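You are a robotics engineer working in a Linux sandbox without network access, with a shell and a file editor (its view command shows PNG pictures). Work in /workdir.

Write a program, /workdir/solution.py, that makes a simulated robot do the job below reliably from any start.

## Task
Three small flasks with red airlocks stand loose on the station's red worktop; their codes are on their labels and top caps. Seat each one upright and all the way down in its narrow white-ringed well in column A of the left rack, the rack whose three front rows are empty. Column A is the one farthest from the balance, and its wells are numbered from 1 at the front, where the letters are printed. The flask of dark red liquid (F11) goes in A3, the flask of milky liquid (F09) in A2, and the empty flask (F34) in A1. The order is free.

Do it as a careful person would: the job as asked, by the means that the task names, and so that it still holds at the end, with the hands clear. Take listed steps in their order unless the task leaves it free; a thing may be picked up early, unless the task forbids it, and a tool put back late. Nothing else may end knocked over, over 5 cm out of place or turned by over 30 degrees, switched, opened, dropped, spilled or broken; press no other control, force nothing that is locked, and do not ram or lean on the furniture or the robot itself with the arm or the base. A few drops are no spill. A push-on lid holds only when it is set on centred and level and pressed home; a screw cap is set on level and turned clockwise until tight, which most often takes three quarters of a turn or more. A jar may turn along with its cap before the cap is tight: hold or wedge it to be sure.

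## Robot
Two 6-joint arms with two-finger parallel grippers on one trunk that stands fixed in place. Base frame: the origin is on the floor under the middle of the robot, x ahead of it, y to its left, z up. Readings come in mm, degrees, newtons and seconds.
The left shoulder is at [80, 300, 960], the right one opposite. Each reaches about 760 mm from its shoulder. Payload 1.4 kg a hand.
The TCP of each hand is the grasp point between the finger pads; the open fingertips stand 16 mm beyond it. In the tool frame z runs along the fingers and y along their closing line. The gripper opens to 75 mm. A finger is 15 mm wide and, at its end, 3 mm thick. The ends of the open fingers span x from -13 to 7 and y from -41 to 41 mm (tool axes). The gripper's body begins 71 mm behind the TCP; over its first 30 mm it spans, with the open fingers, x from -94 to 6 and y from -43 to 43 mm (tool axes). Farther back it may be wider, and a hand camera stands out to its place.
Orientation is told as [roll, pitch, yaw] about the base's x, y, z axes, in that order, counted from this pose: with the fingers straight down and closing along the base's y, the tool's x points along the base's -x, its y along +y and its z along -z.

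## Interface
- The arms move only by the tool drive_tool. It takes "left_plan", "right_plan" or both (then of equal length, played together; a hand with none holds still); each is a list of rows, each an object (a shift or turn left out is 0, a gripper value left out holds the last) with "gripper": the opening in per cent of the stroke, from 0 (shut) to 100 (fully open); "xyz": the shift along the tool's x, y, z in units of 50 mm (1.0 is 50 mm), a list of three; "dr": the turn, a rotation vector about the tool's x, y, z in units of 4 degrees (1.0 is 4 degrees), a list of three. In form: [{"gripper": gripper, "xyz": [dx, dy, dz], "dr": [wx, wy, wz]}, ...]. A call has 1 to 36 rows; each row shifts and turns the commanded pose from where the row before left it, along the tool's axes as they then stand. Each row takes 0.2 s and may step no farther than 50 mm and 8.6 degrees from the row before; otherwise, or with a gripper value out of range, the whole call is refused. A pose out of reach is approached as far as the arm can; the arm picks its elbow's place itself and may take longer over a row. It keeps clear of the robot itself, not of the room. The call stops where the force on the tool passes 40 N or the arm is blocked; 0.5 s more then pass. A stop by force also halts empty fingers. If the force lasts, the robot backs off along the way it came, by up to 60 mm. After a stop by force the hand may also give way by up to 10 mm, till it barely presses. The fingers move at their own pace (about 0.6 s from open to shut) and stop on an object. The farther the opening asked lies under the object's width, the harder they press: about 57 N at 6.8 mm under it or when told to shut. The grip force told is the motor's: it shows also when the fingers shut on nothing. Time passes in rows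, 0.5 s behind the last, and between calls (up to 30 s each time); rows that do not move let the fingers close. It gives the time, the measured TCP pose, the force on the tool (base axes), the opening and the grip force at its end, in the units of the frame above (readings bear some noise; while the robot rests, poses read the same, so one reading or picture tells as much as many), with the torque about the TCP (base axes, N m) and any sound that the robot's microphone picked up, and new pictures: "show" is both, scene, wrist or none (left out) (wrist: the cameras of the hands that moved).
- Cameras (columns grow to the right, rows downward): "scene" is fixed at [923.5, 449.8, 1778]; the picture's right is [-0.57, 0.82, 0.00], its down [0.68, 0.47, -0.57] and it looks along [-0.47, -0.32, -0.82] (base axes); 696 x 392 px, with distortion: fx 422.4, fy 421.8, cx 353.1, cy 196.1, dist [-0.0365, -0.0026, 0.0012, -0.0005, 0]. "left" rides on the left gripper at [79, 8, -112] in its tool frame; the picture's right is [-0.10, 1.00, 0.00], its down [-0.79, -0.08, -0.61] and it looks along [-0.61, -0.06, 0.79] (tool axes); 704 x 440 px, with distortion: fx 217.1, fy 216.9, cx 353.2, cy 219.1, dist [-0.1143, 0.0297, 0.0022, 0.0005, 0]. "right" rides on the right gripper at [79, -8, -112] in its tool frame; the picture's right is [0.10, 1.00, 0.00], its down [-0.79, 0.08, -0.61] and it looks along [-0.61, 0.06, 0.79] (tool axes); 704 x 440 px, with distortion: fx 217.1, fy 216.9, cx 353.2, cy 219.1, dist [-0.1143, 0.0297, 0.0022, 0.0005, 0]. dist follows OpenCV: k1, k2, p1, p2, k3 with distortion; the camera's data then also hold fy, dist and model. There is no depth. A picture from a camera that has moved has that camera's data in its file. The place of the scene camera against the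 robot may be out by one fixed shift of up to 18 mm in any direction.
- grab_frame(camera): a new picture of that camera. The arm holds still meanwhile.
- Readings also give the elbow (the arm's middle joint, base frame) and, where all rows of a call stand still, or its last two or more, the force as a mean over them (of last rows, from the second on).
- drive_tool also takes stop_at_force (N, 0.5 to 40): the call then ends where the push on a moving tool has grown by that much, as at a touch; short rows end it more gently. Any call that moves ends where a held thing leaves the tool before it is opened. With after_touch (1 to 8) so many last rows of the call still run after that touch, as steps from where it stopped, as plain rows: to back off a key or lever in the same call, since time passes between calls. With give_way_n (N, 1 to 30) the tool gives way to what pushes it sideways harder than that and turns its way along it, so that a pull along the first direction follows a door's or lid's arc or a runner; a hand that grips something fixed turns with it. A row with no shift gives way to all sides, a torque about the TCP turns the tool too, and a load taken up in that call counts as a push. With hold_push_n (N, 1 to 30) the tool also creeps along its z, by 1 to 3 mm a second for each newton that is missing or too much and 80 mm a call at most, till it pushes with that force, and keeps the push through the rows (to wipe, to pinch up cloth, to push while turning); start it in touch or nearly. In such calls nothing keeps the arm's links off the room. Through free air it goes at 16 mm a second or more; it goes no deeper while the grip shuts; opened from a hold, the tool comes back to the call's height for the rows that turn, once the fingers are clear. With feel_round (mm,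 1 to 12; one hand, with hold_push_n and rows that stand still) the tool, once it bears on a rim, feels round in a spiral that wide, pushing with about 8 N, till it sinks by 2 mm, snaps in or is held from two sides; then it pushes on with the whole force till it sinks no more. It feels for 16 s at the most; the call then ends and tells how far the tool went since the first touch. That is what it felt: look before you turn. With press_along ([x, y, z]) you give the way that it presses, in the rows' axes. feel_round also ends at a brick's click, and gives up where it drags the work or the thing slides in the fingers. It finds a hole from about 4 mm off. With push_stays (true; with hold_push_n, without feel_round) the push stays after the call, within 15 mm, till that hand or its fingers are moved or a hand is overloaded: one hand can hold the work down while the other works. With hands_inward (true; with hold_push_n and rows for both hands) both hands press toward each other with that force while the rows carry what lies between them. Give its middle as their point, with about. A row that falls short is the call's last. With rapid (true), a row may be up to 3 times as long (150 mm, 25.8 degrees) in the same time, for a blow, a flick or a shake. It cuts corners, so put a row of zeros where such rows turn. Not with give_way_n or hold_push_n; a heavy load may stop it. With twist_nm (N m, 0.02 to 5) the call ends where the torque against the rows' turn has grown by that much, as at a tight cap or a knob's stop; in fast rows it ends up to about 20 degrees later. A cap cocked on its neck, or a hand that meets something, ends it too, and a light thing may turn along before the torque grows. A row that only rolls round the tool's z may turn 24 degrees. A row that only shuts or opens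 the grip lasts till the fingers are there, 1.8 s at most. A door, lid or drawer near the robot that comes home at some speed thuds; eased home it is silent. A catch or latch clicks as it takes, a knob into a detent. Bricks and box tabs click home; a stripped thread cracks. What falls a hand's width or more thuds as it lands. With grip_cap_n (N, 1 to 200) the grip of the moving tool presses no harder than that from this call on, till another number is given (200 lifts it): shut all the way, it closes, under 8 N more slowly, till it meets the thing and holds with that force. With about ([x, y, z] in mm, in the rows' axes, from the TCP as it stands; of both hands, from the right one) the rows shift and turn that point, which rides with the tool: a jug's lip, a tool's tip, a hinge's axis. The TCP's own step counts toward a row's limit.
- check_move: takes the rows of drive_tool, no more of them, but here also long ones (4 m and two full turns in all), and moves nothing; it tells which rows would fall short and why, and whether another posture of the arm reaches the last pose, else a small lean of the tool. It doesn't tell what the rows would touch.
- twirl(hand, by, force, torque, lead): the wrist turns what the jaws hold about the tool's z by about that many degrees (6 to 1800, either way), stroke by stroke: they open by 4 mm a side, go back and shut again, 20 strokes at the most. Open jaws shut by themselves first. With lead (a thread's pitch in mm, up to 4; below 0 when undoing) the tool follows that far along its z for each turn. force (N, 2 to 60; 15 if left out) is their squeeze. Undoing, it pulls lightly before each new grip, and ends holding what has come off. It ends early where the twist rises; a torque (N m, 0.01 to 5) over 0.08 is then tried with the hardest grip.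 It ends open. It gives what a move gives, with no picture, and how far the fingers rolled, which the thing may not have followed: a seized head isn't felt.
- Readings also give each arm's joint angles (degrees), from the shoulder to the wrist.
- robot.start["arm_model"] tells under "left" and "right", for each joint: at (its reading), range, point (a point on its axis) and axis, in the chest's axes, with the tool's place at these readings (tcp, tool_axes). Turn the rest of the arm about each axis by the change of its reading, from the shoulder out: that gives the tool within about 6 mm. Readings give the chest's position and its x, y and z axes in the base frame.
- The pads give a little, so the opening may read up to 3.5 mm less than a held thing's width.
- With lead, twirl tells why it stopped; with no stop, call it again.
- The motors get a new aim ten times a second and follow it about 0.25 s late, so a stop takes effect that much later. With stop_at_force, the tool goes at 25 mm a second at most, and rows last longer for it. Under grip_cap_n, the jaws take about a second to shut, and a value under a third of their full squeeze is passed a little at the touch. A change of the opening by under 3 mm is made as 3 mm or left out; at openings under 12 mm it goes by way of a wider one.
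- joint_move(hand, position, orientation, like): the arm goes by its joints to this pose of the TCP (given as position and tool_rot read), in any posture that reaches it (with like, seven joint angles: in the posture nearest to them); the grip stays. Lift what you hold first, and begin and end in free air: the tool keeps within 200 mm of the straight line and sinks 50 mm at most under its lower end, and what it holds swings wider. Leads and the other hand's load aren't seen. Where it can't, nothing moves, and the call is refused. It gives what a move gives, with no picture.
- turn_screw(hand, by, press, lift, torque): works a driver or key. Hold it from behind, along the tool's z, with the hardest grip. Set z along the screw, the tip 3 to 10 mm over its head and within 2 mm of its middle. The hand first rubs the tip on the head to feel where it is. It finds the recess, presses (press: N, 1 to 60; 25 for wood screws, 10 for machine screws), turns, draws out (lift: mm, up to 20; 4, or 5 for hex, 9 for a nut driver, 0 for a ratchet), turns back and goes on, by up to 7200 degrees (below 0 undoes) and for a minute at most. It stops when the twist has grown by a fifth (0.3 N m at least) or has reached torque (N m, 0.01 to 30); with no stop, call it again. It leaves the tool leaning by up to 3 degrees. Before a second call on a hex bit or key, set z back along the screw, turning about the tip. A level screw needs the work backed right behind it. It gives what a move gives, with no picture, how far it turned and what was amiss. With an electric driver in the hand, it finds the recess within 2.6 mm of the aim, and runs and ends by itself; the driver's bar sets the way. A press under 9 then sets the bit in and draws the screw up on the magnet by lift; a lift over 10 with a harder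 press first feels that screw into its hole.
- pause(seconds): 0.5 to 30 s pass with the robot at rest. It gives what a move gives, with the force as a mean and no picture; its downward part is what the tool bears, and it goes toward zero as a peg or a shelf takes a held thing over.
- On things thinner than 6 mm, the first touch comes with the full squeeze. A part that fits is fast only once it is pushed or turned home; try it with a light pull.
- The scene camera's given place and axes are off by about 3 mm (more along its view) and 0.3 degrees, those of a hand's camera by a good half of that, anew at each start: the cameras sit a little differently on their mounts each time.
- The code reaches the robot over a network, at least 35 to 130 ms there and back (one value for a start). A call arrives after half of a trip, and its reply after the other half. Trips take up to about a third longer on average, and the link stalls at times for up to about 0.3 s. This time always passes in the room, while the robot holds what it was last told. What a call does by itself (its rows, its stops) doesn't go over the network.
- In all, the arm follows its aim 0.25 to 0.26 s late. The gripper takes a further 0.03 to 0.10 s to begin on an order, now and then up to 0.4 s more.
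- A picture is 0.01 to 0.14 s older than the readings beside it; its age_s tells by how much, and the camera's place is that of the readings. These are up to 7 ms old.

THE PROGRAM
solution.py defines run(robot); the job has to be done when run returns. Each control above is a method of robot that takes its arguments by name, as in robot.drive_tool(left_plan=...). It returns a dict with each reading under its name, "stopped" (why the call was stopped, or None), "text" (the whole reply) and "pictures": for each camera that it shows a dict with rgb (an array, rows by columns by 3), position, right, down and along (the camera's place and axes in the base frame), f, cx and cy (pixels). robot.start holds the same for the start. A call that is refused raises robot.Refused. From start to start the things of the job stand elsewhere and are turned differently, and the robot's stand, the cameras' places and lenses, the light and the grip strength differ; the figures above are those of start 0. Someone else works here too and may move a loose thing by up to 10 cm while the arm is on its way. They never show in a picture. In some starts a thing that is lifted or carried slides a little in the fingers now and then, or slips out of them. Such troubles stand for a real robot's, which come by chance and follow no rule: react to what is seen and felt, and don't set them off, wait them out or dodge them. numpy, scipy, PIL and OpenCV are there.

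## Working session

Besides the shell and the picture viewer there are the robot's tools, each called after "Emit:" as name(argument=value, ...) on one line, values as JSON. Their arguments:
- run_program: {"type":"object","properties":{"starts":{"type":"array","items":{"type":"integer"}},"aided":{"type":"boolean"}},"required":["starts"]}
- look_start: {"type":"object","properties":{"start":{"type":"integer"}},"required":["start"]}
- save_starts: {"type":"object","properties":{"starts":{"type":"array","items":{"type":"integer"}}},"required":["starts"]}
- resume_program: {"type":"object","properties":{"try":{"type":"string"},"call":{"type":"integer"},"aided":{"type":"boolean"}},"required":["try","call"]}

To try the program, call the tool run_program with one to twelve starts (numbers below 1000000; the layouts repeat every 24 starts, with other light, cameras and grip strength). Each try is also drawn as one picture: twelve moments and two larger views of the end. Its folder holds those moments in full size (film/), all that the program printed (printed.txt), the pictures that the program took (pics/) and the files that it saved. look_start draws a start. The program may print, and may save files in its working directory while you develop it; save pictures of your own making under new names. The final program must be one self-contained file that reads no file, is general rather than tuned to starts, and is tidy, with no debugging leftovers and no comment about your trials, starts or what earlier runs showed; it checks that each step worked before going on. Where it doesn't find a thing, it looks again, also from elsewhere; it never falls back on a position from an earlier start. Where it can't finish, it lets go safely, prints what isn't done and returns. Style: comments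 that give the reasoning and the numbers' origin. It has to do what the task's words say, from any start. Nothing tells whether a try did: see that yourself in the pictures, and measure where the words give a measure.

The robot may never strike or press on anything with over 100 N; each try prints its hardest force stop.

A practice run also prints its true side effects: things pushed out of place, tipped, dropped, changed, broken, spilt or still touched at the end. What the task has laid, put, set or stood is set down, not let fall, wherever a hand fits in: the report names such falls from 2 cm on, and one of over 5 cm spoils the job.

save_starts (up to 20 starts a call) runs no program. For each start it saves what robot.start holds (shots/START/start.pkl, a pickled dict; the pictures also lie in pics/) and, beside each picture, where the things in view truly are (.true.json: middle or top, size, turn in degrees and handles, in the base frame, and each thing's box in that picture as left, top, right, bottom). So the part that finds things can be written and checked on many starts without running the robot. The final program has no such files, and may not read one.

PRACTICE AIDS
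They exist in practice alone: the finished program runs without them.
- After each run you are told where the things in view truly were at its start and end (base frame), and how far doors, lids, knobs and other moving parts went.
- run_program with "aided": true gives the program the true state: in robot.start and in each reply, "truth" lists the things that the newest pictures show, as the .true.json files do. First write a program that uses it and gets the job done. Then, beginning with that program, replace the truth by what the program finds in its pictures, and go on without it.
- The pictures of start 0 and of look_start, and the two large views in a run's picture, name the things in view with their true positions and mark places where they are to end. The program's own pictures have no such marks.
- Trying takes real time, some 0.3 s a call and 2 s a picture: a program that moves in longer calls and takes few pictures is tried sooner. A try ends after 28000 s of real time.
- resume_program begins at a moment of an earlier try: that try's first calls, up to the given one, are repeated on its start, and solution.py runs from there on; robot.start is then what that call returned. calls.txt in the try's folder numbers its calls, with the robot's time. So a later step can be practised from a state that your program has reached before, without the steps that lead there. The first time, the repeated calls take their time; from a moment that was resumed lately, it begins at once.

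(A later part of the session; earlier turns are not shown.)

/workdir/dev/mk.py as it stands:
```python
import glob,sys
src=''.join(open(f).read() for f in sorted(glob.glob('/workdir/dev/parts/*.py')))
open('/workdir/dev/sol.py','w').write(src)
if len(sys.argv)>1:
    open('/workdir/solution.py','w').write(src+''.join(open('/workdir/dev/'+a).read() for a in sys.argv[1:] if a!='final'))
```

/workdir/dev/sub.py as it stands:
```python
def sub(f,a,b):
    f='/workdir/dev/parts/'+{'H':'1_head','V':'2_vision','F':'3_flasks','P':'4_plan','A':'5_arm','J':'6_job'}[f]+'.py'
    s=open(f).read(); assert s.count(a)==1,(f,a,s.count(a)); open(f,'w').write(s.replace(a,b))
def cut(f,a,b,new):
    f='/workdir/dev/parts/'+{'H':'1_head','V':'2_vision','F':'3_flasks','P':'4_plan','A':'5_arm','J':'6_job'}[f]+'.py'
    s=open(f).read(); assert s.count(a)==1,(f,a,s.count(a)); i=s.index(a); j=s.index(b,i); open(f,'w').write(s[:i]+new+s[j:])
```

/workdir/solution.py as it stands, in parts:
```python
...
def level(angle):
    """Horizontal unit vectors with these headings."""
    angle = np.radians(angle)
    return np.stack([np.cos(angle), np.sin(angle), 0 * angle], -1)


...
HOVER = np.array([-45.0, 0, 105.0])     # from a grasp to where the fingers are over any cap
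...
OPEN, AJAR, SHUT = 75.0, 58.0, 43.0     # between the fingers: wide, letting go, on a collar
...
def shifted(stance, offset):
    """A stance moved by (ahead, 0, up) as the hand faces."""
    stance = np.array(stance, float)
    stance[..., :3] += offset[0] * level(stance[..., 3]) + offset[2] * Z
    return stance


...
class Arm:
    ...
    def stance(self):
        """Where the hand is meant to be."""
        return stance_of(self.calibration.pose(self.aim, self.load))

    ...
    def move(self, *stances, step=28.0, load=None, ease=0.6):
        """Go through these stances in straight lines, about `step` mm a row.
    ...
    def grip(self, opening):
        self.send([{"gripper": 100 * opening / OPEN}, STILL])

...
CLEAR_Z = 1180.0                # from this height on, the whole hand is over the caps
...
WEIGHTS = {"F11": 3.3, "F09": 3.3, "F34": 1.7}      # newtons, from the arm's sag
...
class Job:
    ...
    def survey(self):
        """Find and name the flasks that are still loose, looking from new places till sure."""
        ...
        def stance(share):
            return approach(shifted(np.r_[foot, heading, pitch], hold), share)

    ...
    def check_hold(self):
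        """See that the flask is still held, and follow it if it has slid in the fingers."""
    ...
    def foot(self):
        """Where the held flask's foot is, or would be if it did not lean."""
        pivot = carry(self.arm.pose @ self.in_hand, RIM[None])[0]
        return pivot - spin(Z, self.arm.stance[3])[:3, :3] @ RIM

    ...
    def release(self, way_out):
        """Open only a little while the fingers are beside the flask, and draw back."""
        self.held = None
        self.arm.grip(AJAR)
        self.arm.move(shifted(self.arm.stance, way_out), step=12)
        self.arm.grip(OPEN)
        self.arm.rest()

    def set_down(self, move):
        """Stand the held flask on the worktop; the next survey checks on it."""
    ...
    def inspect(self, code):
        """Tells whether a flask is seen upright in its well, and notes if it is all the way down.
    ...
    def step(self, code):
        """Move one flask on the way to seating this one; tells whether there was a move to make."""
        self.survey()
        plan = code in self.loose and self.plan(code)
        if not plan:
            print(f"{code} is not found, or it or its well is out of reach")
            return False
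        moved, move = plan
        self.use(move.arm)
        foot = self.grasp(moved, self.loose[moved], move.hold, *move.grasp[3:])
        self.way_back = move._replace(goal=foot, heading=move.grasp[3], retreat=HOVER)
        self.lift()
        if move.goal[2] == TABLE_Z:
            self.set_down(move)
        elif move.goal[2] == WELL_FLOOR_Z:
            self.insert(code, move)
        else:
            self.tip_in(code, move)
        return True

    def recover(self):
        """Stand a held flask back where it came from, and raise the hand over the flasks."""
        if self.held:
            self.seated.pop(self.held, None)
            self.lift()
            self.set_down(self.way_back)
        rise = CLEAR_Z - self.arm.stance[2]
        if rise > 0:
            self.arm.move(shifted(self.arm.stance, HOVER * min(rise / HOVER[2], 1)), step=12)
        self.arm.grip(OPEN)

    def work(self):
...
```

View /workdir/runs/044_start1031/film.png

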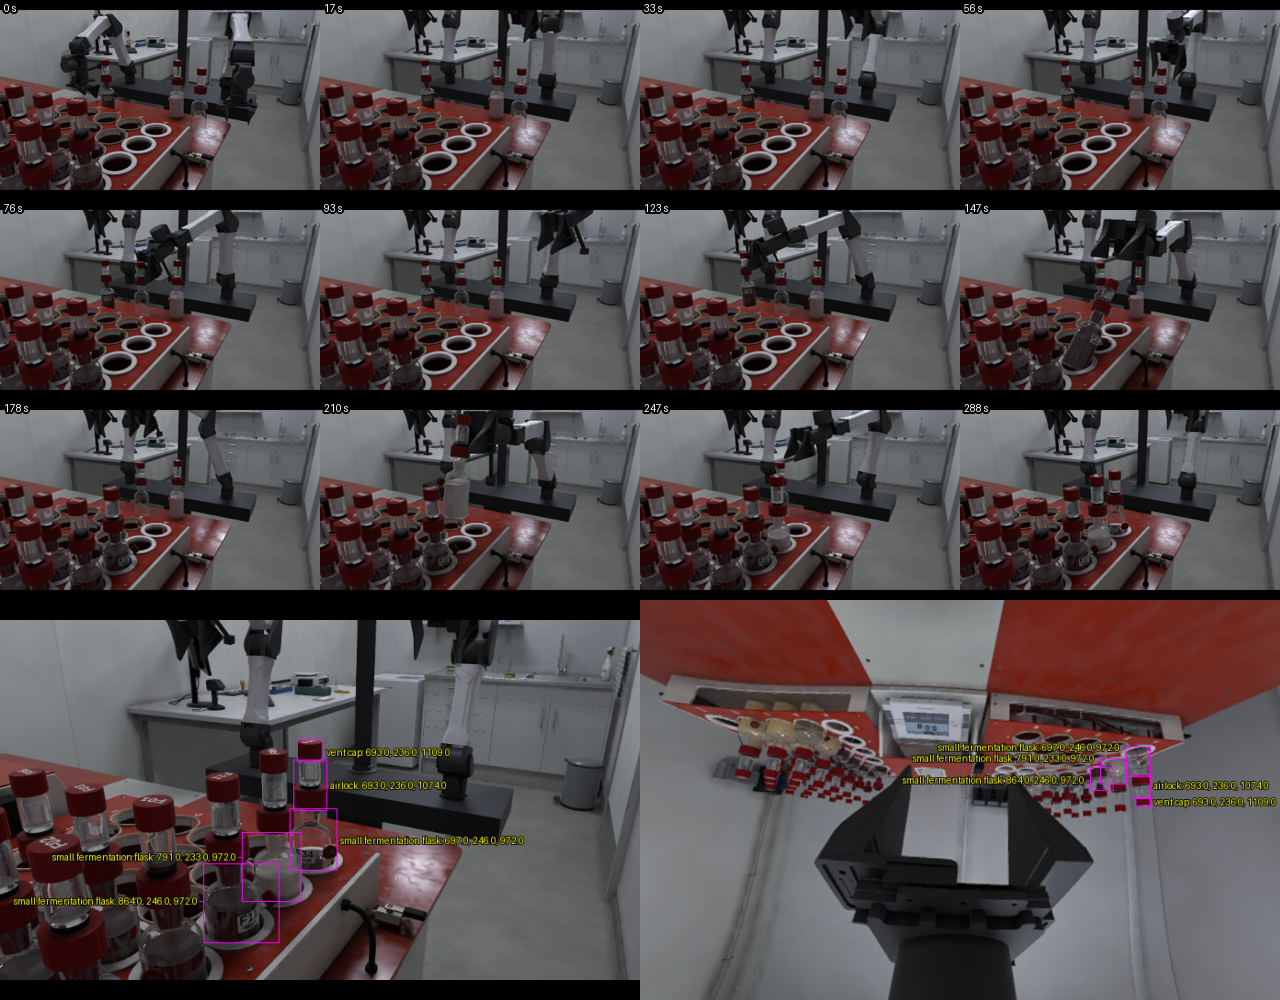

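Emit:
run_program(starts=[1034,1035,1037,1038,1039,1040,1041,1042,1043,1044,1045,1046])

```text
start 1034: the program ran to its end; ended at 197 s after 123 calls; force stops 0; side effects: none; picture: runs/045_start1034/film.png
truly, at the start (base frame, mm): small fermentation flask middle [543.0, -49.0, 939.0], turned -64.0 degrees; left rack well A3 top [659.0, 430.0, 893.0], turned -45.0 degrees; small fermentation flask middle [424.0, 9.0, 939.0], turned -109.0 degrees; left rack well A2 top [596.0, 367.0, 893.0], turned -45.0 degrees; small fermentation flask middle [291.0, 165.0, 939.0], turned -165.0 degrees; left rack well A1 top [533.0, 304.0, 893.0], turned -45.0 degrees; left coolant valve middle [416.0, 390.0, 890.0], turned to 0.0 degrees (shut 0.0, open 90.0); airlock middle [294.0, 154.0, 1041.0], turned -165.0 degrees; left rack cable middle [500.0, 433.0, 907.0]; vent cap middle [294.0, 154.0, 1076.0], turned -165.0 degrees; airlock middle [553.0, -44.0, 1041.0], turned -64.0 degrees; airlock middle [435.0, 5.0, 1044.0], turned -109.0 degrees; vent cap middle [553.0, -44.0, 1077.0], turned -64.0 degrees; vent cap middle [435.0, 5.0, 1082.0], turned -109.0 degrees
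truly, at the end (base frame, mm): small fermentation flask middle [666.0, 422.0, 972.0], turned 27.0 degrees; small fermentation flask middle [588.0, 366.0, 972.0], turned -79.0 degrees; left rack well A2 top [596.0, 367.0, 893.0], turned -45.0 degrees; small fermentation flask middle [524.0, 309.0, 972.0], turned -108.0 degrees; left rack well A1 top [533.0, 304.0, 893.0], turned -45.0 degrees; vent cap middle [535.0, 305.0, 1109.0], turned -108.0 degrees; airlock middle [535.0, 305.0, 1074.0], turned -108.0 degrees; vent cap middle [599.0, 368.0, 1115.0], turned -79.0 degrees; airlock middle [599.0, 368.0, 1077.0], turned -79.0 degrees; left coolant valve middle [416.0, 390.0, 890.0], turned to 0.0 degrees (shut 0.0, open 90.0); left rack cable middle [500.0, 433.0, 907.0]; vent cap middle [661.0, 432.0, 1110.0], turned 27.0 degrees; airlock middle [661.0, 432.0, 1074.0], turned 27.0 degrees
truly, parts that move: left coolant valve turns from 0 (shut) to 90 (open) degrees: 0 at the start, 0 to 0 on the way, 0 at the end; balance tare key slides from 0 (shut) to 2 (open) mm: -0 at the start, -0 to -0 on the way, -0 at the end; balance power key slides from 0 (shut) to 2 (open) mm: -0 at the start, -0 to -0 on the way, -0 at the end
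F11 in A3: seated
F09 in A2: seated
F34 in A1: seated

start 1035: the program ran to its end; ended at 177 s after 122 calls; force stops 0; side effects: none; picture: runs/045_start1035/film.png
truly, at the start (base frame, mm): small fermentation flask middle [619.0, 14.0, 939.0], turned -57.0 degrees; small fermentation flask middle [502.0, 44.0, 939.0], turned -8.0 degrees; left rack well A2 top [596.0, 367.0, 893.0], turned -45.0 degrees; small fermentation flask middle [429.0, 166.0, 939.0], turned 65.0 degrees; left rack well A1 top [533.0, 304.0, 893.0], turned -45.0 degrees; left coolant valve middle [416.0, 390.0, 890.0], turned to 0.0 degrees (shut 0.0, open 90.0); airlock middle [419.0, 170.0, 1041.0], turned 65.0 degrees; left rack cable middle [500.0, 433.0, 907.0]; vent cap middle [419.0, 170.0, 1076.0], turned 65.0 degrees; airlock middle [503.0, 55.0, 1044.0], turned -8.0 degrees; vent cap middle [503.0, 55.0, 1082.0], turned -8.0 degrees; airlock middle [629.0, 21.0, 1041.0], turned -57.0 degrees; vent cap middle [629.0, 21.0, 1077.0], turned -57.0 degrees
truly, at the end (base frame, mm): small fermentation flask middle [664.0, 418.0, 972.0], turned 11.0 degrees; small fermentation flask middle [602.0, 357.0, 972.0], turned 17.0 degrees; left rack well A2 top [596.0, 367.0, 893.0], turned -45.0 degrees; small fermentation flask middle [546.0, 306.0, 972.0], turned 86.0 degrees; left rack well A1 top [533.0, 304.0, 893.0], turned -45.0 degrees; vent cap middle [534.0, 306.0, 1109.0], turned 86.0 degrees; airlock middle [534.0, 306.0, 1074.0], turned 86.0 degrees; vent cap middle [599.0, 368.0, 1115.0], turned 17.0 degrees; airlock middle [599.0, 368.0, 1077.0], turned 17.0 degrees; left coolant valve middle [416.0, 390.0, 890.0], turned to 0.0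 degrees (shut 0.0, open 90.0); left rack cable middle [500.0, 433.0, 907.0]; vent cap middle [662.0, 429.0, 1110.0], turned 11.0 degrees; airlock middle [662.0, 429.0, 1074.0], turned 11.0 degrees
truly, parts that move: left coolant valve turns from 0 (shut) to 90 (open) degrees: 0 at the start, 0 to 0 on the way, 0 at the end; balance tare key slides from 0 (shut) to 2 (open) mm: -0 at the start, -0 to -0 on the way, -0 at the end; balance power key slides from 0 (shut) to 2 (open) mm: -0 at the start, -0 to -0 on the way, -0 at the end
F11 in A3: seated
F09 in A2: seated
F34 in A1: seated

start 1037: the program ran to its end; ended at 201 s after 127 calls; force stops 0; side effects: none; picture: runs/045_start1037/film.png
truly, at the start (base frame, mm): small fermentation flask middle [537.0, -116.0, 939.0], turned 111.0 degrees; small fermentation flask middle [543.0, 127.0, 939.0], turned -75.0 degrees; left rack well A2 top [596.0, 367.0, 893.0], turned -45.0 degrees; small fermentation flask middle [306.0, 130.0, 939.0], turned -2.0 degrees; left rack well A1 top [533.0, 304.0, 893.0], turned -45.0 degrees; airlock middle [306.0, 141.0, 1041.0], turned -2.0 degrees; left rack cable middle [500.0, 433.0, 907.0]; vent cap middle [306.0, 141.0, 1076.0], turned -2.0 degrees; airlock middle [526.0, -120.0, 1041.0], turned 111.0 degrees; vent cap middle [526.0, -120.0, 1077.0], turned 111.0 degrees; airlock middle [554.0, 130.0, 1044.0], turned -75.0 degrees; vent cap middle [554.0, 130.0, 1082.0], turned -75.0 degrees
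truly, at the end (base frame, mm): small fermentation flask middle [663.0, 443.0, 972.0], turned 166.0 degrees; small fermentation flask middle [590.0, 359.0, 972.0], turned -49.0 degrees; left rack well A2 top [596.0, 367.0, 893.0], turned -45.0 degrees; small fermentation flask middle [544.0, 299.0, 972.0], turned 52.0 degrees; left rack well A1 top [533.0, 304.0, 893.0], turned -45.0 degrees; vent cap middle [535.0, 306.0, 1109.0], turned 52.0 degrees; airlock middle [535.0, 306.0, 1074.0], turned 52.0 degrees; vent cap middle [599.0, 366.0, 1115.0], turned -49.0 degrees; airlock middle [599.0, 366.0, 1077.0], turned -49.0 degrees; left coolant valve middle [416.0, 390.0, 890.0], turned to 0.0 degrees (shut 0.0, open 90.0); left rack cable middle [500.0, 433.0, 907.0]; vent cap middle [660.0, 432.0, 1110.0], turned 166.0 degrees; airlock middle [660.0, 432.0, 1074.0], turned 166.0 degrees
truly, parts that move: left coolant valve turns from 0 (shut) to 90 (open) degrees: 0 at the start, 0 to 0 on the way, 0 at the end; balance power key slides from 0 (shut) to 2 (open) mm: -0 at the start, -0 to -0 on the way, -0 at the end; balance tare key slides from 0 (shut) to 2 (open) mm: -0 at the start, -0 to -0 on the way, -0 at the end
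F11 in A3: seated
F09 in A2: seated
F34 in A1: seated

start 1038: the program ran to its end; ended at 182 s after 123 calls; force stops 0; side effects: none; picture: runs/045_start1038/film.png
truly, at the start (base frame, mm): small fermentation flask middle [485.0, -76.0, 939.0], turned -17.0 degrees; small fermentation flask middle [463.0, 129.0, 939.0], turned -72.0 degrees; small fermentation flask middle [379.0, 256.0, 939.0], turned -143.0 degrees; airlock middle [385.0, 247.0, 1041.0], turned -143.0 degrees; vent cap middle [385.0, 247.0, 1076.0], turned -143.0 degrees; airlock middle [488.0, -65.0, 1041.0], turned -17.0 degrees; vent cap middle [488.0, -65.0, 1077.0], turned -17.0 degrees; airlock middle [474.0, 133.0, 1044.0], turned -72.0 degrees; vent cap middle [474.0, 133.0, 1082.0], turned -72.0 degrees
truly, at the end (base frame, mm): small fermentation flask middle [668.0, 421.0, 972.0], turned 35.0 degrees; small fermentation flask middle [590.0, 361.0, 972.0], turned -48.0 degrees; left rack well A2 top [596.0, 367.0, 893.0], turned -45.0 degrees; small fermentation flask middle [527.0, 313.0, 972.0], turned -133.0 degrees; left rack well A1 top [533.0, 304.0, 893.0], turned -45.0 degrees; vent cap middle [535.0, 306.0, 1109.0], turned -133.0 degrees; airlock middle [535.0, 306.0, 1074.0], turned -133.0 degrees; vent cap middle [598.0, 368.0, 1115.0], turned -48.0 degrees; airlock middle [598.0, 368.0, 1077.0], turned -48.0 degrees; left coolant valve middle [416.0, 390.0, 890.0], turned to 0.0 degrees (shut 0.0, open 90.0); left rack cable middle [500.0, 433.0, 907.0]; vent cap middle [662.0, 430.0, 1110.0], turned 35.0 degrees; airlock middle [662.0, 430.0, 1074.0], turned 35.0 degrees
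truly, parts that move: left coolant valve turns from 0 (shut) to 90 (open) degrees: 0 at the start, 0 to 0 on the way, 0 at the end; balance tare key slides from 0 (shut) to 2 (open) mm: -0 at the start, -0 to -0 on the way, -0 at the end
F11 in A3: seated
F09 in A2: seated
F34 in A1: seated

start 1039: the program ran to its end; ended at 170 s after 112 calls; force stops 0; side effects: none; picture: runs/045_start1039/film.png
truly, at the start (base frame, mm): small fermentation flask middle [549.0, -125.0, 939.0], turned -140.0 degrees; small fermentation flask middle [514.0, 125.0, 939.0], turned -68.0 degrees; small fermentation flask middle [368.0, 98.0, 939.0], turned -130.0 degrees; left rack well A1 top [533.0, 304.0, 893.0], turned -45.0 degrees; left coolant valve middle [416.0, 390.0, 890.0], turned to 0.0 degrees (shut 0.0, open 90.0); left rack cable middle [500.0, 433.0, 907.0]; airlock middle [376.0, 91.0, 1041.0], turned -130.0 degrees; airlock middle [556.0, -134.0, 1041.0], turned -140.0 degrees; vent cap middle [376.0, 91.0, 1076.0], turned -130.0 degrees; vent cap middle [556.0, -134.0, 1077.0], turned -140.0 degrees; airlock middle [525.0, 129.0, 1044.0], turned -68.0 degrees; vent cap middle [525.0, 129.0, 1082.0], turned -68.0 degrees
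truly, at the end (base frame, mm): small fermentation flask middle [650.0, 431.0, 972.0], turned -87.0 degrees; small fermentation flask middle [591.0, 360.0, 972.0], turned -41.0 degrees; left rack well A2 top [596.0, 367.0, 893.0], turned -45.0 degrees; small fermentation flask middle [522.0, 305.0, 972.0], turned -96.0 degrees; left rack well A1 top [533.0, 304.0, 893.0], turned -45.0 degrees; vent cap middle [533.0, 304.0, 1109.0], turned -96.0 degrees; airlock middle [533.0, 304.0, 1074.0], turned -96.0 degrees; vent cap middle [598.0, 368.0, 1115.0], turned -41.0 degrees; airlock middle [598.0, 368.0, 1077.0], turned -41.0 degrees; left coolant valve middle [416.0, 390.0, 890.0], turned to 0.0 degrees (shut 0.0, open 90.0); left rack cable middle [500.0, 433.0, 907.0]; vent cap middle [661.0, 432.0, 1110.0], turned -87.0 degrees; airlock middle [661.0, 432.0, 1074.0], turned -87.0 degrees
truly, parts that move: left coolant valve turns from 0 (shut) to 90 (open) degrees: 0 at the start, 0 to 0 on the way, 0 at the end; balance tare key slides from 0 (shut) to 2 (open) mm: -0 at the start, -0 to -0 on the way, -0 at the end; balance power key slides from 0 (shut) to 2 (open) mm: -0 at the start, -0 to -0 on the way, -0 at the end
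F11 in A3: seated
F09 in A2: seated
F34 in A1: seated

start 1040: the program ran to its end; ended at 190 s after 127 calls; force stops 0; side effects: none; picture: runs/045_start1040/film.png
truly, at the start (base frame, mm): small fermentation flask middle [607.0, -144.0, 939.0], turned 86.0 degrees; left rack well A3 top [659.0, 430.0, 893.0], turned -45.0 degrees; small fermentation flask middle [440.0, 99.0, 939.0], turned -153.0 degrees; left rack well A2 top [596.0, 367.0, 893.0], turned -45.0 degrees; small fermentation flask middle [352.0, 166.0, 939.0], turned -132.0 degrees; left coolant valve middle [416.0, 390.0, 890.0], turned to 0.0 degrees (shut 0.0, open 90.0); airlock middle [361.0, 158.0, 1041.0], turned -132.0 degrees; left rack cable middle [500.0, 433.0, 907.0]; vent cap middle [361.0, 158.0, 1076.0], turned -132.0 degrees; airlock middle [595.0, -143.0, 1041.0], turned 86.0 degrees; airlock middle [445.0, 89.0, 1044.0], turned -153.0 degrees; vent cap middle [595.0, -143.0, 1077.0], turned 86.0 degrees; vent cap middle [445.0, 89.0, 1082.0], turned -153.0 degrees
truly, at the end (base frame, mm): small fermentation flask middle [668.0, 437.0, 972.0], turned 138.0 degrees; small fermentation flask middle [596.0, 377.0, 972.0], turned -168.0 degrees; left rack well A2 top [596.0, 367.0, 893.0], turned -45.0 degrees; small fermentation flask middle [525.0, 308.0, 972.0], turned -105.0 degrees; left rack well A1 top [533.0, 304.0, 893.0], turned -45.0 degrees; vent cap middle [536.0, 305.0, 1109.0], turned -105.0 degrees; airlock middle [536.0, 305.0, 1074.0], turned -105.0 degrees; vent cap middle [599.0, 366.0, 1115.0], turned -168.0 degrees; airlock middle [599.0, 366.0, 1077.0], turned -168.0 degrees; left coolant valve middle [416.0, 390.0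, 890.0], turned to 0.0 degrees (shut 0.0, open 90.0); left rack cable middle [500.0, 433.0, 907.0]; vent cap middle [660.0, 428.0, 1110.0], turned 138.0 degrees; airlock middle [660.0, 428.0, 1074.0], turned 138.0 degrees
truly, parts that move: left coolant valve turns from 0 (shut) to 90 (open) degrees: 0 at the start, 0 to 0 on the way, 0 at the end; balance tare key slides from 0 (shut) to 2 (open) mm: -0 at the start, -0 to -0 on the way, -0 at the end; balance power key slides from 0 (shut) to 2 (open) mm: -0 at the start, -0 to -0 on the way, -0 at the end
F11 in A3: seated
F09 in A2: seated
F34 in A1: seated

start 1041: the program ran to its end; ended at 185 s after 121 calls; force stops 0; side effects: none; picture: runs/045_start1041/film.png
truly, at the start (base frame, mm): small fermentation flask middle [693.0, -27.0, 939.0], turned -44.0 degrees; small fermentation flask middle [430.0, -16.0, 939.0], turned -148.0 degrees; small fermentation flask middle [430.0, 201.0, 939.0], turned -171.0 degrees; airlock middle [432.0, 190.0, 1041.0], turned -171.0 degrees; left rack cable middle [500.0, 433.0, 907.0]; vent cap middle [432.0, 190.0, 1076.0], turned -171.0 degrees; airlock middle [436.0, -25.0, 1044.0], turned -148.0 degrees; vent cap middle [436.0, -25.0, 1082.0], turned -148.0 degrees; airlock middle [701.0, -19.0, 1041.0], turned -44.0 degrees
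truly, at the end (base frame, mm): small fermentation flask middle [658.0, 418.0, 972.0], turned -5.0 degrees; small fermentation flask middle [588.0, 369.0, 972.0], turned -99.0 degrees; small fermentation flask middle [530.0, 314.0, 972.0], turned -154.0 degrees; left rack well A1 top [533.0, 304.0, 893.0], turned -45.0 degrees; vent cap middle [535.0, 304.0, 1109.0], turned -154.0 degrees; airlock middle [535.0, 304.0, 1074.0], turned -154.0 degrees; vent cap middle [599.0, 367.0, 1115.0], turned -99.0 degrees; airlock middle [599.0, 367.0, 1077.0], turned -99.0 degrees; left coolant valve middle [416.0, 390.0, 890.0], turned to 0.0 degrees (shut 0.0, open 90.0); left rack cable middle [500.0, 433.0, 907.0]; vent cap middle [659.0, 429.0, 1110.0], turned -5.0 degrees; airlock middle [659.0, 429.0, 1074.0], turned -5.0 degrees
truly, parts that move: left coolant valve turns from 0 (shut) to 90 (open) degrees: 0 at the start, 0 to 0 on the way, 0 at the end; balance tare key slides from 0 (shut) to 2 (open) mm: -0 at the start, -0 to -0 on the way, -0 at the end; balance power key slides from 0 (shut) to 2 (open) mm: -0 at the start, -0 to -0 on the way, -0 at the end
F11 in A3: seated
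F09 in A2: seated
F34 in A1: seated

start 1042: the program ran to its end; ended at 189 s after 124 calls; force stops 0; side effects: none; picture: runs/045_start1042/film.png
truly, at the start (base frame, mm): small fermentation flask middle [610.0, -7.0, 939.0], turned -131.0 degrees; left rack well A3 top [694.0, 465.0, 893.0], turned -45.0 degrees; small fermentation flask middle [531.0, 83.0, 939.0], turned 6.0 degrees; left rack well A2 top [631.0, 402.0, 893.0], turned -45.0 degrees; small fermentation flask middle [438.0, 201.0, 939.0], turned -59.0 degrees; left rack well A1 top [569.0, 339.0, 893.0], turned -45.0 degrees; left coolant valve middle [451.0, 425.0, 890.0], turned to 0.0 degrees (shut 0.0, open 90.0); airlock middle [448.0, 207.0, 1041.0], turned -59.0 degrees; vent cap middle [448.0, 207.0, 1076.0], turned -59.0 degrees; left rack cable middle [536.0, 468.0, 907.0]; airlock middle [530.0, 94.0, 1044.0], turned 6.0 degrees; vent cap middle [530.0, 94.0, 1082.0], turned 6.0 degrees; airlock middle [618.0, -14.0, 1041.0], turned -131.0 degrees; vent cap middle [618.0, -14.0, 1077.0], turned -131.0 degrees
truly, at the end (base frame, mm): small fermentation flask middle [687.0, 471.0, 972.0], turned -118.0 degrees; small fermentation flask middle [640.0, 393.0, 972.0], turned 35.0 degrees; left rack well A2 top [631.0, 402.0, 893.0], turned -45.0 degrees; small fermentation flask middle [562.0, 332.0, 972.0], turned -42.0 degrees; left rack well A1 top [569.0, 339.0, 893.0], turned -45.0 degrees; vent cap middle [569.0, 340.0, 1109.0], turned -42.0 degrees; airlock middle [569.0, 340.0, 1074.0], turned -42.0 degrees; vent cap middle [634.0, 402.0, 1115.0], turned 35.0 degrees; airlock middle [634.0, 402.0, 1077.0], turned 35.0 degrees; left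 coolant valve middle [451.0, 425.0, 890.0], turned to 0.0 degrees (shut 0.0, open 90.0); left rack cable middle [536.0, 468.0, 907.0]; vent cap middle [697.0, 466.0, 1110.0], turned -118.0 degrees; airlock middle [697.0, 466.0, 1074.0], turned -118.0 degrees
truly, parts that move: left coolant valve turns from 0 (shut) to 90 (open) degrees: 0 at the start, 0 to 0 on the way, 0 at the end; balance tare key slides from 0 (shut) to 2 (open) mm: -0 at the start, -0 to -0 on the way, -0 at the end; balance power key slides from 0 (shut) to 2 (open) mm: -0 at the start, -0 to -0 on the way, -0 at the end
F11 in A3: seated
F09 in A2: seated
F34 in A1: seated

start 1043: the program ran to its end; ended at 186 s after 121 calls; force stops 0; side effects: none; picture: runs/045_start1043/film.png
truly, at the start (base frame, mm): small fermentation flask middle [594.0, -78.0, 939.0], turned -66.0 degrees; small fermentation flask middle [357.0, 57.0, 939.0], turned -20.0 degrees; left rack well A2 top [596.0, 367.0, 893.0], turned -45.0 degrees; small fermentation flask middle [377.0, 211.0, 939.0], turned -60.0 degrees; left rack well A1 top [533.0, 304.0, 893.0], turned -45.0 degrees; airlock middle [387.0, 217.0, 1041.0], turned -60.0 degrees; vent cap middle [387.0, 217.0, 1076.0], turned -60.0 degrees; airlock middle [604.0, -74.0, 1041.0], turned -66.0 degrees; airlock middle [361.0, 68.0, 1044.0], turned -20.0 degrees; vent cap middle [604.0, -74.0, 1077.0], turned -66.0 degrees; vent cap middle [361.0, 68.0, 1082.0], turned -20.0 degrees
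truly, at the end (base frame, mm): small fermentation flask middle [660.0, 418.0, 972.0], turned -11.0 degrees; small fermentation flask middle [603.0, 358.0, 972.0], turned 24.0 degrees; left rack well A2 top [596.0, 367.0, 893.0], turned -45.0 degrees; small fermentation flask middle [528.0, 297.0, 972.0], turned -45.0 degrees; left rack well A1 top [533.0, 304.0, 893.0], turned -45.0 degrees; vent cap middle [536.0, 305.0, 1109.0], turned -45.0 degrees; airlock middle [536.0, 305.0, 1074.0], turned -45.0 degrees; vent cap middle [598.0, 368.0, 1115.0], turned 24.0 degrees; airlock middle [598.0, 368.0, 1077.0], turned 24.0 degrees; left coolant valve middle [416.0, 390.0, 890.0], turned to 0.0 degrees (shut 0.0, open 90.0); left rack cable middle [500.0, 433.0, 907.0]; vent cap middle [662.0, 429.0, 1110.0], turned -11.0 degrees; airlock middle [662.0, 429.0, 1074.0], turned -11.0 degrees
truly, parts that move: left coolant valve turns from 0 (shut) to 90 (open) degrees: 0 at the start, 0 to 0 on the way, 0 at the end; balance tare key slides from 0 (shut) to 2 (open) mm: -0 at the start, -0 to -0 on the way, -0 at the end; balance power key slides from 0 (shut) to 2 (open) mm: -0 at the start, -0 to -0 on the way, -0 at the end
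F11 in A3: seated
F09 in A2: seated
F34 in A1: seated

start 1044: the program ran to its end; ended at 186 s after 122 calls; force stops 0; side effects: none; picture: runs/045_start1044/film.png
truly, at the start (base frame, mm): small fermentation flask middle [651.0, 20.0, 939.0], turned 44.0 degrees; small fermentation flask middle [379.0, 29.0, 939.0], turned -22.0 degrees; small fermentation flask middle [521.0, 140.0, 939.0], turned -70.0 degrees; left rack well A1 top [533.0, 304.0, 893.0], turned -45.0 degrees; left coolant valve middle [416.0, 390.0, 890.0], turned to 0.0 degrees (shut 0.0, open 90.0); left rack cable middle [500.0, 433.0, 907.0]; airlock middle [383.0, 40.0, 1044.0], turned -22.0 degrees; airlock middle [531.0, 144.0, 1041.0], turned -70.0 degrees; vent cap middle [531.0, 144.0, 1076.0], turned -70.0 degrees; vent cap middle [383.0, 40.0, 1082.0], turned -22.0 degrees; airlock middle [643.0, 28.0, 1041.0], turned 44.0 degrees
truly, at the end (base frame, mm): small fermentation flask middle [671.0, 427.0, 972.0], turned 65.0 degrees; small fermentation flask middle [604.0, 357.0, 972.0], turned 24.0 degrees; left rack well A2 top [596.0, 367.0, 893.0], turned -45.0 degrees; small fermentation flask middle [527.0, 297.0, 972.0], turned -51.0 degrees; left rack well A1 top [533.0, 304.0, 893.0], turned -45.0 degrees; vent cap middle [536.0, 304.0, 1109.0], turned -51.0 degrees; airlock middle [536.0, 304.0, 1074.0], turned -51.0 degrees; vent cap middle [599.0, 367.0, 1115.0], turned 24.0 degrees; airlock middle [599.0, 367.0, 1077.0], turned 24.0 degrees; left coolant valve middle [416.0, 390.0, 890.0], turned to 0.0 degrees (shut 0.0, open 90.0); left rack cable middle [500.0, 433.0, 907.0]; vent cap middle [661.0, 432.0, 1110.0], turned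 65.0 degrees; airlock middle [661.0, 432.0, 1074.0], turned 65.0 degrees
truly, parts that move: left coolant valve turns from 0 (shut) to 90 (open) degrees: 0 at the start, 0 to 0 on the way, 0 at the end; balance tare key slides from 0 (shut) to 2 (open) mm: -0 at the start, -0 to -0 on the way, -0 at the end; balance power key slides from 0 (shut) to 2 (open) mm: -0 at the start, -0 to -0 on the way, -0 at the end
F11 in A3: seated
F09 in A2: seated
F34 in A1: seated

start 1045: the program ran to its end; ended at 256 s after 161 calls; force stops 0; side effects: none; picture: runs/045_start1045/film.png
truly, at the start (base frame, mm): small fermentation flask middle [731.0, -98.0, 939.0], turned 52.0 degrees; small fermentation flask middle [453.0, -34.0, 939.0], turned -68.0 degrees; small fermentation flask middle [461.0, 139.0, 939.0], turned -121.0 degrees; left rack cable middle [500.0, 433.0, 907.0]; airlock middle [471.0, 133.0, 1041.0], turned -121.0 degrees; vent cap middle [471.0, 133.0, 1076.0], turned -121.0 degrees; airlock middle [464.0, -30.0, 1044.0], turned -68.0 degrees; vent cap middle [464.0, -30.0, 1082.0], turned -68.0 degrees; airlock middle [722.0, -91.0, 1041.0], turned 52.0 degrees; vent cap middle [722.0, -91.0, 1077.0], turned 52.0 degrees
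truly, at the end (base frame, mm): small fermentation flask middle [672.0, 434.0, 972.0], turned 105.0 degrees; small fermentation flask middle [594.0, 355.0, 972.0], turned -21.0 degrees; left rack well A2 top [596.0, 367.0, 893.0], turned -45.0 degrees; small fermentation flask middle [525.0, 305.0, 972.0], turned -98.0 degrees; left rack well A1 top [533.0, 304.0, 893.0], turned -45.0 degrees; vent cap middle [536.0, 304.0, 1109.0], turned -98.0 degrees; airlock middle [536.0, 304.0, 1074.0], turned -98.0 degrees; vent cap middle [598.0, 366.0, 1115.0], turned -21.0 degrees; airlock middle [598.0, 366.0, 1077.0], turned -21.0 degrees; left coolant valve middle [416.0, 390.0, 890.0], turned to 0.0 degrees (shut 0.0, open 90.0); left rack cable middle [500.0, 433.0, 907.0]; vent cap middle [662.0, 431.0, 1110.0], turned 105.0 degrees; airlock middle [662.0, 431.0, 1074.0], turned 105.0 degrees
truly, parts that move: left coolant valve turns from 0 (shut) to 90 (open) degrees: 0 at the start, 0 to 0 on the way, 0 at the end; balance tare key slides from 0 (shut) to 2 (open) mm: -0 at the start, -0 to -0 on the way, -0 at the end; balance power key slides from 0 (shut) to 2 (open) mm: -0 at the start, -0 to -0 on the way, -0 at the end; balance test key slides from 0 (shut) to 2 (open) mm: -0 at the start, -0 to -0 on the way, -0 at the end; balance log key slides from 0 (shut) to 2 (open) mm: -0 at the start, -0 to -0 on the way, -0 at the end
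F11 in A3: seated
F09 in A2: seated
F34 in A1: seated

start 1046: the program ran to its end; ended at 193 s after 123 calls; force stops 0; side effects: none; picture: runs/045_start1046/film.png
truly, at the start (base frame, mm): small fermentation flask middle [523.0, -47.0, 939.0], turned -86.0 degrees; small fermentation flask middle [562.0, 87.0, 939.0], turned -163.0 degrees; left rack well A2 top [631.0, 402.0, 893.0], turned -45.0 degrees; small fermentation flask middle [444.0, 197.0, 939.0], turned -105.0 degrees; left rack well A1 top [569.0, 339.0, 893.0], turned -45.0 degrees; airlock middle [455.0, 194.0, 1041.0], turned -105.0 degrees; vent cap middle [455.0, 194.0, 1076.0], turned -105.0 degrees; left rack cable middle [536.0, 468.0, 907.0]; airlock middle [534.0, -46.0, 1041.0], turned -86.0 degrees; vent cap middle [534.0, -46.0, 1077.0], turned -86.0 degrees; airlock middle [566.0, 76.0, 1044.0], turned -163.0 degrees; vent cap middle [566.0, 76.0, 1082.0], turned -163.0 degrees
truly, at the end (base frame, mm): small fermentation flask middle [691.0, 457.0, 972.0], turned -36.0 degrees; small fermentation flask middle [627.0, 412.0, 972.0], turned -139.0 degrees; left rack well A2 top [631.0, 402.0, 893.0], turned -45.0 degrees; small fermentation flask middle [559.0, 341.0, 972.0], turned -85.0 degrees; left rack well A1 top [569.0, 339.0, 893.0], turned -45.0 degrees; vent cap middle [570.0, 342.0, 1109.0], turned -85.0 degrees; airlock middle [570.0, 342.0, 1074.0], turned -85.0 degrees; vent cap middle [634.0, 403.0, 1115.0], turned -139.0 degrees; airlock middle [634.0, 403.0, 1077.0], turned -139.0 degrees; left coolant valve middle [451.0, 425.0, 890.0], turned to 0.0 degrees (shut 0.0, open 90.0); left rack cable middle [536.0, 468.0,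 907.0]; vent cap middle [698.0, 466.0, 1110.0], turned -36.0 degrees; airlock middle [698.0, 466.0, 1074.0], turned -36.0 degrees
truly, parts that move: left coolant valve turns from 0 (shut) to 90 (open) degrees: 0 at the start, 0 to 0 on the way, 0 at the end; balance tare key slides from 0 (shut) to 2 (open) mm: -0 at the start, -0 to -0 on the way, -0 at the end; balance power key slides from 0 (shut) to 2 (open) mm: -0 at the start, -0 to -0 on the way, -0 at the end
F11 in A3: seated
F09 in A2: seated
F34 in A1: seated
```

```bash
cd /workdir; cat runs/04[45]_*/printed.txt | sort | uniq -c; cp solution.py dev/solution_045.py; cd dev; python - <<'E'
from sub import *
sub('J','''        rise = CLEAR_Z - self.arm.stance[2]
        if rise > 0:
            self.arm.move(shifted(self.arm.stance, HOVER * min(rise / HOVER[2], 1)), step=12)
        self.arm.grip(OPEN)
''','''        self.arm.grip(OPEN)
        share = np.clip((CLEAR_Z - self.arm.stance[2]) / HOVER[2], 0, 1)
        self.arm.move(shifted(self.arm.stance, share * HOVER), step=12, load=0.0)
''')
sub('J','''        self.survey()
        plan = code in self.loose and self.plan(code)
''','''        self.survey()
        if code not in self.loose and self.inspect(code):   # it may have slipped into its well
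            return False
        plan = code in self.loose and self.plan(code)
''')
open('x9.py','w').write('''

# ======================= experiment: faked faults
_lift=Job.lift; _grasp=Job.grasp; _did=set()
def lift(self):
    code,arm=self.held,self.arm
    if code=='F11' and code not in _did:
        _did.add(code); print('FAKE: back on the table, fingers on the tube')
        arm.grip(AJAR); arm.move(shifted(arm.stance,35*Z),step=8); arm.grip(0); arm.move(shifted(arm.stance,5*Z),load=WEIGHTS[code]); self.check_hold(); return
    if code=='F09' and code not in _did:
        _did.add(code); print('FAKE: out of the fingers')
        arm.grip(OPEN); arm.move(shifted(arm.stance,HOVER),step=8,load=WEIGHTS[code]); arm.grip(0); self.check_hold(); return
    _lift(self)
def grasp(self,code,foot,*a):
    if code=='F34' and code not in _did:
        _did.add(code); foot=foot+80*level(np.random.default_rng(int(foot[0])%7).uniform(0,360)); self.loose[code]=foot; print('FAKE: moved',foot)
    return _grasp(self,code,foot,*a)
Job.lift=lift; Job.grasp=grasp
''')
E
python mk.py hook.py x9.py
```

```text
     24 F09 in A2: seated
     24 F11 in A3: seated
     24 F34 in A1: seated
```

Emit:
run_program(starts=[0,6], aided=true)

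```text
start 0: the program ran to its end; ended at 261 s after 174 calls; force stops 0; side effects: none; picture: runs/046_start0/film.png
truly, at the start (base frame, mm): small fermentation flask middle [516.0, -97.0, 939.0], turned -30.0 degrees; left rack well A3 top [659.0, 430.0, 893.0], turned -45.0 degrees; small fermentation flask middle [407.0, 46.0, 939.0], turned -70.0 degrees; left rack well A2 top [596.0, 367.0, 893.0], turned -45.0 degrees; small fermentation flask middle [379.0, 195.0, 939.0], turned 19.0 degrees; left rack well A1 top [533.0, 304.0, 893.0], turned -45.0 degrees; left coolant valve middle [416.0, 390.0, 890.0], turned to 0.0 degrees (shut 0.0, open 90.0); airlock middle [375.0, 206.0, 1041.0], turned 19.0 degrees; vent cap middle [375.0, 206.0, 1076.0], turned 19.0 degrees; left rack cable middle [500.0, 433.0, 907.0]; airlock middle [522.0, -88.0, 1041.0], turned -30.0 degrees; airlock middle [417.0, 49.0, 1044.0], turned -70.0 degrees; vent cap middle [522.0, -88.0, 1077.0], turned -30.0 degrees; vent cap middle [417.0, 49.0, 1082.0], turned -70.0 degrees
truly, at the end (base frame, mm): small fermentation flask middle [662.0, 420.0, 972.0], turned 6.0 degrees; small fermentation flask middle [594.0, 358.0, 972.0], turned -28.0 degrees; left rack well A2 top [596.0, 367.0, 893.0], turned -45.0 degrees; small fermentation flask middle [542.0, 297.0, 972.0], turned 36.0 degrees; left rack well A1 top [533.0, 304.0, 893.0], turned -45.0 degrees; vent cap middle [535.0, 306.0, 1109.0], turned 36.0 degrees; airlock middle [535.0, 306.0, 1074.0], turned 36.0 degrees; vent cap middle [599.0, 368.0, 1115.0], turned -28.0 degrees; airlock middle [599.0, 368.0, 1077.0], turned -28.0 degrees; left coolant valve middle [416.0, 390.0,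 890.0], turned to 0.0 degrees (shut 0.0, open 90.0); left rack cable middle [500.0, 433.0, 907.0]; vent cap middle [661.0, 431.0, 1110.0], turned 6.0 degrees; airlock middle [661.0, 431.0, 1074.0], turned 6.0 degrees
truly, parts that move: left coolant valve turns from 0 (shut) to 90 (open) degrees: 0 at the start, 0 to 0 on the way, 0 at the end; balance tare key slides from 0 (shut) to 2 (open) mm: -0 at the start, -0 to -0 on the way, -0 at the end; balance power key slides from 0 (shut) to 2 (open) mm: -0 at the start, -0 to -0 on the way, -0 at the end
FAKE: back on the table, fingers on the tube
FAKE: out of the fingers
F09 has slipped out of the hand
FAKE: moved [-156.9  -31.3  860. ]
F34 is not where it was
F11 in A3: seated
F09 in A2: seated
F34 in A1: seated

start 6: the program ran to its end; ended at 243 s after 164 calls; force stops 0; side effects: none; picture: runs/046_start6/film.png
truly, at the start (base frame, mm): small fermentation flask middle [485.0, -76.0, 939.0], turned -17.0 degrees; small fermentation flask middle [463.0, 129.0, 939.0], turned -72.0 degrees; small fermentation flask middle [379.0, 256.0, 939.0], turned -143.0 degrees; left coolant valve middle [416.0, 390.0, 890.0], turned to 0.0 degrees (shut 0.0, open 90.0); left rack cable middle [500.0, 433.0, 907.0]; airlock middle [385.0, 247.0, 1041.0], turned -143.0 degrees; vent cap middle [385.0, 247.0, 1076.0], turned -143.0 degrees; airlock middle [488.0, -65.0, 1041.0], turned -17.0 degrees; vent cap middle [488.0, -65.0, 1077.0], turned -17.0 degrees; airlock middle [474.0, 133.0, 1044.0], turned -72.0 degrees; vent cap middle [474.0, 133.0, 1082.0], turned -72.0 degrees
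truly, at the end (base frame, mm): small fermentation flask middle [668.0, 420.0, 972.0], turned 33.0 degrees; small fermentation flask middle [590.0, 361.0, 972.0], turned -49.0 degrees; left rack well A2 top [596.0, 367.0, 893.0], turned -45.0 degrees; small fermentation flask middle [528.0, 311.0, 972.0], turned -132.0 degrees; left rack well A1 top [533.0, 304.0, 893.0], turned -45.0 degrees; vent cap middle [536.0, 304.0, 1109.0], turned -132.0 degrees; airlock middle [536.0, 304.0, 1074.0], turned -132.0 degrees; vent cap middle [598.0, 368.0, 1115.0], turned -49.0 degrees; airlock middle [598.0, 368.0, 1077.0], turned -49.0 degrees; left coolant valve middle [416.0, 390.0, 890.0], turned to 0.0 degrees (shut 0.0, open 90.0); left rack cable middle [500.0, 433.0, 907.0]; vent cap middle [662.0, 430.0, 1110.0], turned 33.0 degrees; airlock middle [662.0, 430.0, 1074.0], turned 33.0 degrees
truly, parts that move: left coolant valve turns from 0 (shut) to 90 (open) degrees: 0 at the start, 0 to 0 on the way, 0 at the end; balance tare key slides from 0 (shut) to 2 (open) mm: -0 at the start, -0 to -0 on the way, -0 at the end
FAKE: back on the table, fingers on the tube
FAKE: out of the fingers
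F09 has slipped out of the hand
FAKE: moved [-75.3 105.  860. ]
F34 is not where it was
F11 in A3: seated
F09 in A2: seated
F34 in A1: seated
```

```bash
cd /workdir/dev; python - <<'E'
from sub import *
sub('J','''        self.arm.grip(OPEN)
        share = np.clip((CLEAR_Z - self.arm.stance[2]) / HOVER[2], 0, 1)
        self.arm.move(shifted(self.arm.stance, share * HOVER), step=12, load=0.0)
''','''        share = np.clip((CLEAR_Z - self.arm.stance[2]) / HOVER[2], 0, 1)
        self.arm.move(shifted(self.arm.stance, share * HOVER), step=12)
        self.arm.move(self.arm.stance, load=0.0)    # a lost flask's weight is still allowed for
        self.arm.grip(OPEN)
''')
E
python mk.py hook.py x9.py; sed -n '/^    def step/,$p' parts/6_job.py
```

```text
    def step(self, code):
        """Move one flask on the way to seating this one; tells whether there was a move to make."""
        self.survey()
        if code not in self.loose and self.inspect(code):   # it may have slipped into its well
            return False
        plan = code in self.loose and self.plan(code)
        if not plan:
            print(f"{code} is not found, or it or its well is out of reach")
            return False
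        moved, move = plan
        self.use(move.arm)
        foot = self.grasp(moved, self.loose[moved], move.hold, *move.grasp[3:])
        self.way_back = move._replace(goal=foot, heading=move.grasp[3], retreat=HOVER)
        self.lift()
        if move.goal[2] == TABLE_Z:
            self.set_down(move)
        elif move.goal[2] == WELL_FLOOR_Z:
            self.insert(code, move)
        else:
            self.tip_in(code, move)
        return True

    def recover(self):
        """Stand a held flask back where it came from, and raise the hand over the flasks."""
        if self.held:
            self.seated.pop(self.held, None)
            self.lift()
            self.set_down(self.way_back)
        share = np.clip((CLEAR_Z - self.arm.stance[2]) / HOVER[2], 0, 1)
        self.arm.move(shifted(self.arm.stance, share * HOVER), step=12)
        self.arm.move(self.arm.stance, load=0.0)    # a lost flask's weight is still allowed for
        self.arm.grip(OPEN)

    def work(self):
        self.start()
        # From the back to the front, so that no seated flask is in the way of the next one.
        troubled = False
        for code in sorted(ROWS, key=ROWS.get, reverse=True):
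            for _ in range(7):
                try:
                    if troubled:
                        self.recover()
                    troubled = False
                    if code in self.seated or not self.step(code):
                        break
                except Trouble as trouble:
                    print(trouble)
                    troubled = True
        if troubled:
            self.recover()
        self.travel(self.arm.post(*PARK))

    def let_go(self):
        """The last resort with a held flask: lower it till something bears it, and leave it."""
        with contextlib.suppress(Trouble):
            ground = WELL_FLOOR_Z if self.over_rack else TABLE_Z
            self.lower(np.r_[self.foot[:2], ground], self.arm.stance[3])
        with contextlib.suppress(Trouble):
            self.release(HOVER)


def run(robot):
    job = Job(robot)
    try:
        job.work()
    except Trouble as trouble:
        print(trouble)
    if job.held:
        job.let_go()
    for code, row in ROWS.items():
        print(f"{code} in A{row + 1}:", "seated" if code in job.done else "NOT DONE")
```

Emit:
run_program(starts=[11], aided=true)

```text
start 11: the program ran to its end; ended at 245 s after 164 calls; force stops 0; side effects: none; picture: runs/047_start11/film.png
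truly, at the start (base frame, mm): small fermentation flask middle [594.0, -78.0, 939.0], turned -66.0 degrees; small fermentation flask middle [357.0, 57.0, 939.0], turned -20.0 degrees; left rack well A2 top [596.0, 367.0, 893.0], turned -45.0 degrees; small fermentation flask middle [377.0, 211.0, 939.0], turned -60.0 degrees; left rack well A1 top [533.0, 304.0, 893.0], turned -45.0 degrees; left coolant valve middle [416.0, 390.0, 890.0], turned to 0.0 degrees (shut 0.0, open 90.0); airlock middle [387.0, 217.0, 1041.0], turned -60.0 degrees; vent cap middle [387.0, 217.0, 1076.0], turned -60.0 degrees; airlock middle [604.0, -74.0, 1041.0], turned -66.0 degrees; airlock middle [361.0, 68.0, 1044.0], turned -20.0 degrees; vent cap middle [604.0, -74.0, 1077.0], turned -66.0 degrees; vent cap middle [361.0, 68.0, 1082.0], turned -20.0 degrees
truly, at the end (base frame, mm): small fermentation flask middle [660.0, 419.0, 972.0], turned -11.0 degrees; small fermentation flask middle [604.0, 356.0, 972.0], turned 24.0 degrees; left rack well A2 top [596.0, 367.0, 893.0], turned -45.0 degrees; small fermentation flask middle [528.0, 295.0, 972.0], turned -45.0 degrees; left rack well A1 top [533.0, 304.0, 893.0], turned -45.0 degrees; vent cap middle [536.0, 303.0, 1109.0], turned -45.0 degrees; airlock middle [536.0, 303.0, 1074.0], turned -45.0 degrees; vent cap middle [599.0, 367.0, 1115.0], turned 24.0 degrees; airlock middle [599.0, 367.0, 1077.0], turned 24.0 degrees; left coolant valve middle [416.0, 390.0, 890.0], turned to 0.0 degrees (shut 0.0, open 90.0); left rack cable middle [500.0, 433.0, 907.0]; vent cap middle [662.0, 430.0, 1110.0], turned -11.0 degrees; airlock middle [662.0, 430.0, 1074.0], turned -11.0 degrees
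truly, parts that move: left coolant valve turns from 0 (shut) to 90 (open) degrees: 0 at the start, 0 to 0 on the way, 0 at the end; balance tare key slides from 0 (shut) to 2 (open) mm: -0 at the start, -0 to -0 on the way, -0 at the end; balance power key slides from 0 (shut) to 2 (open) mm: -0 at the start, -0 to -0 on the way, -0 at the end
FAKE: back on the table, fingers on the tube
FAKE: out of the fingers
F09 has slipped out of the hand
FAKE: moved [-220.2  -16.7  860. ]
F34 is not where it was
F11 in A3: seated
F09 in A2: seated
F34 in A1: seated
```

```bash
cd /workdir; cp -r dev/parts dev/parts_v7; python dev/mk.py final; diff dev/solution_045.py solution.py; grep -nic "open(\|pickle\|dbg\|truth\|FAKE\|trial\|layout" solution.py; awk 'length>100' solution.py | wc -l
```

```text
1305a1306,1307
>         if code not in self.loose and self.inspect(code):   # it may have slipped into its well
>             return False
1329,1331c1331,1333
<         rise = CLEAR_Z - self.arm.stance[2]
<         if rise > 0:
<             self.arm.move(shifted(self.arm.stance, HOVER * min(rise / HOVER[2], 1)), step=12)
---
>         share = np.clip((CLEAR_Z - self.arm.stance[2]) / HOVER[2], 0, 1)
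>         self.arm.move(shifted(self.arm.stance, share * HOVER), step=12)
>         self.arm.move(self.arm.stance, load=0.0)    # a lost flask's weight is still allowed for
0
0
```

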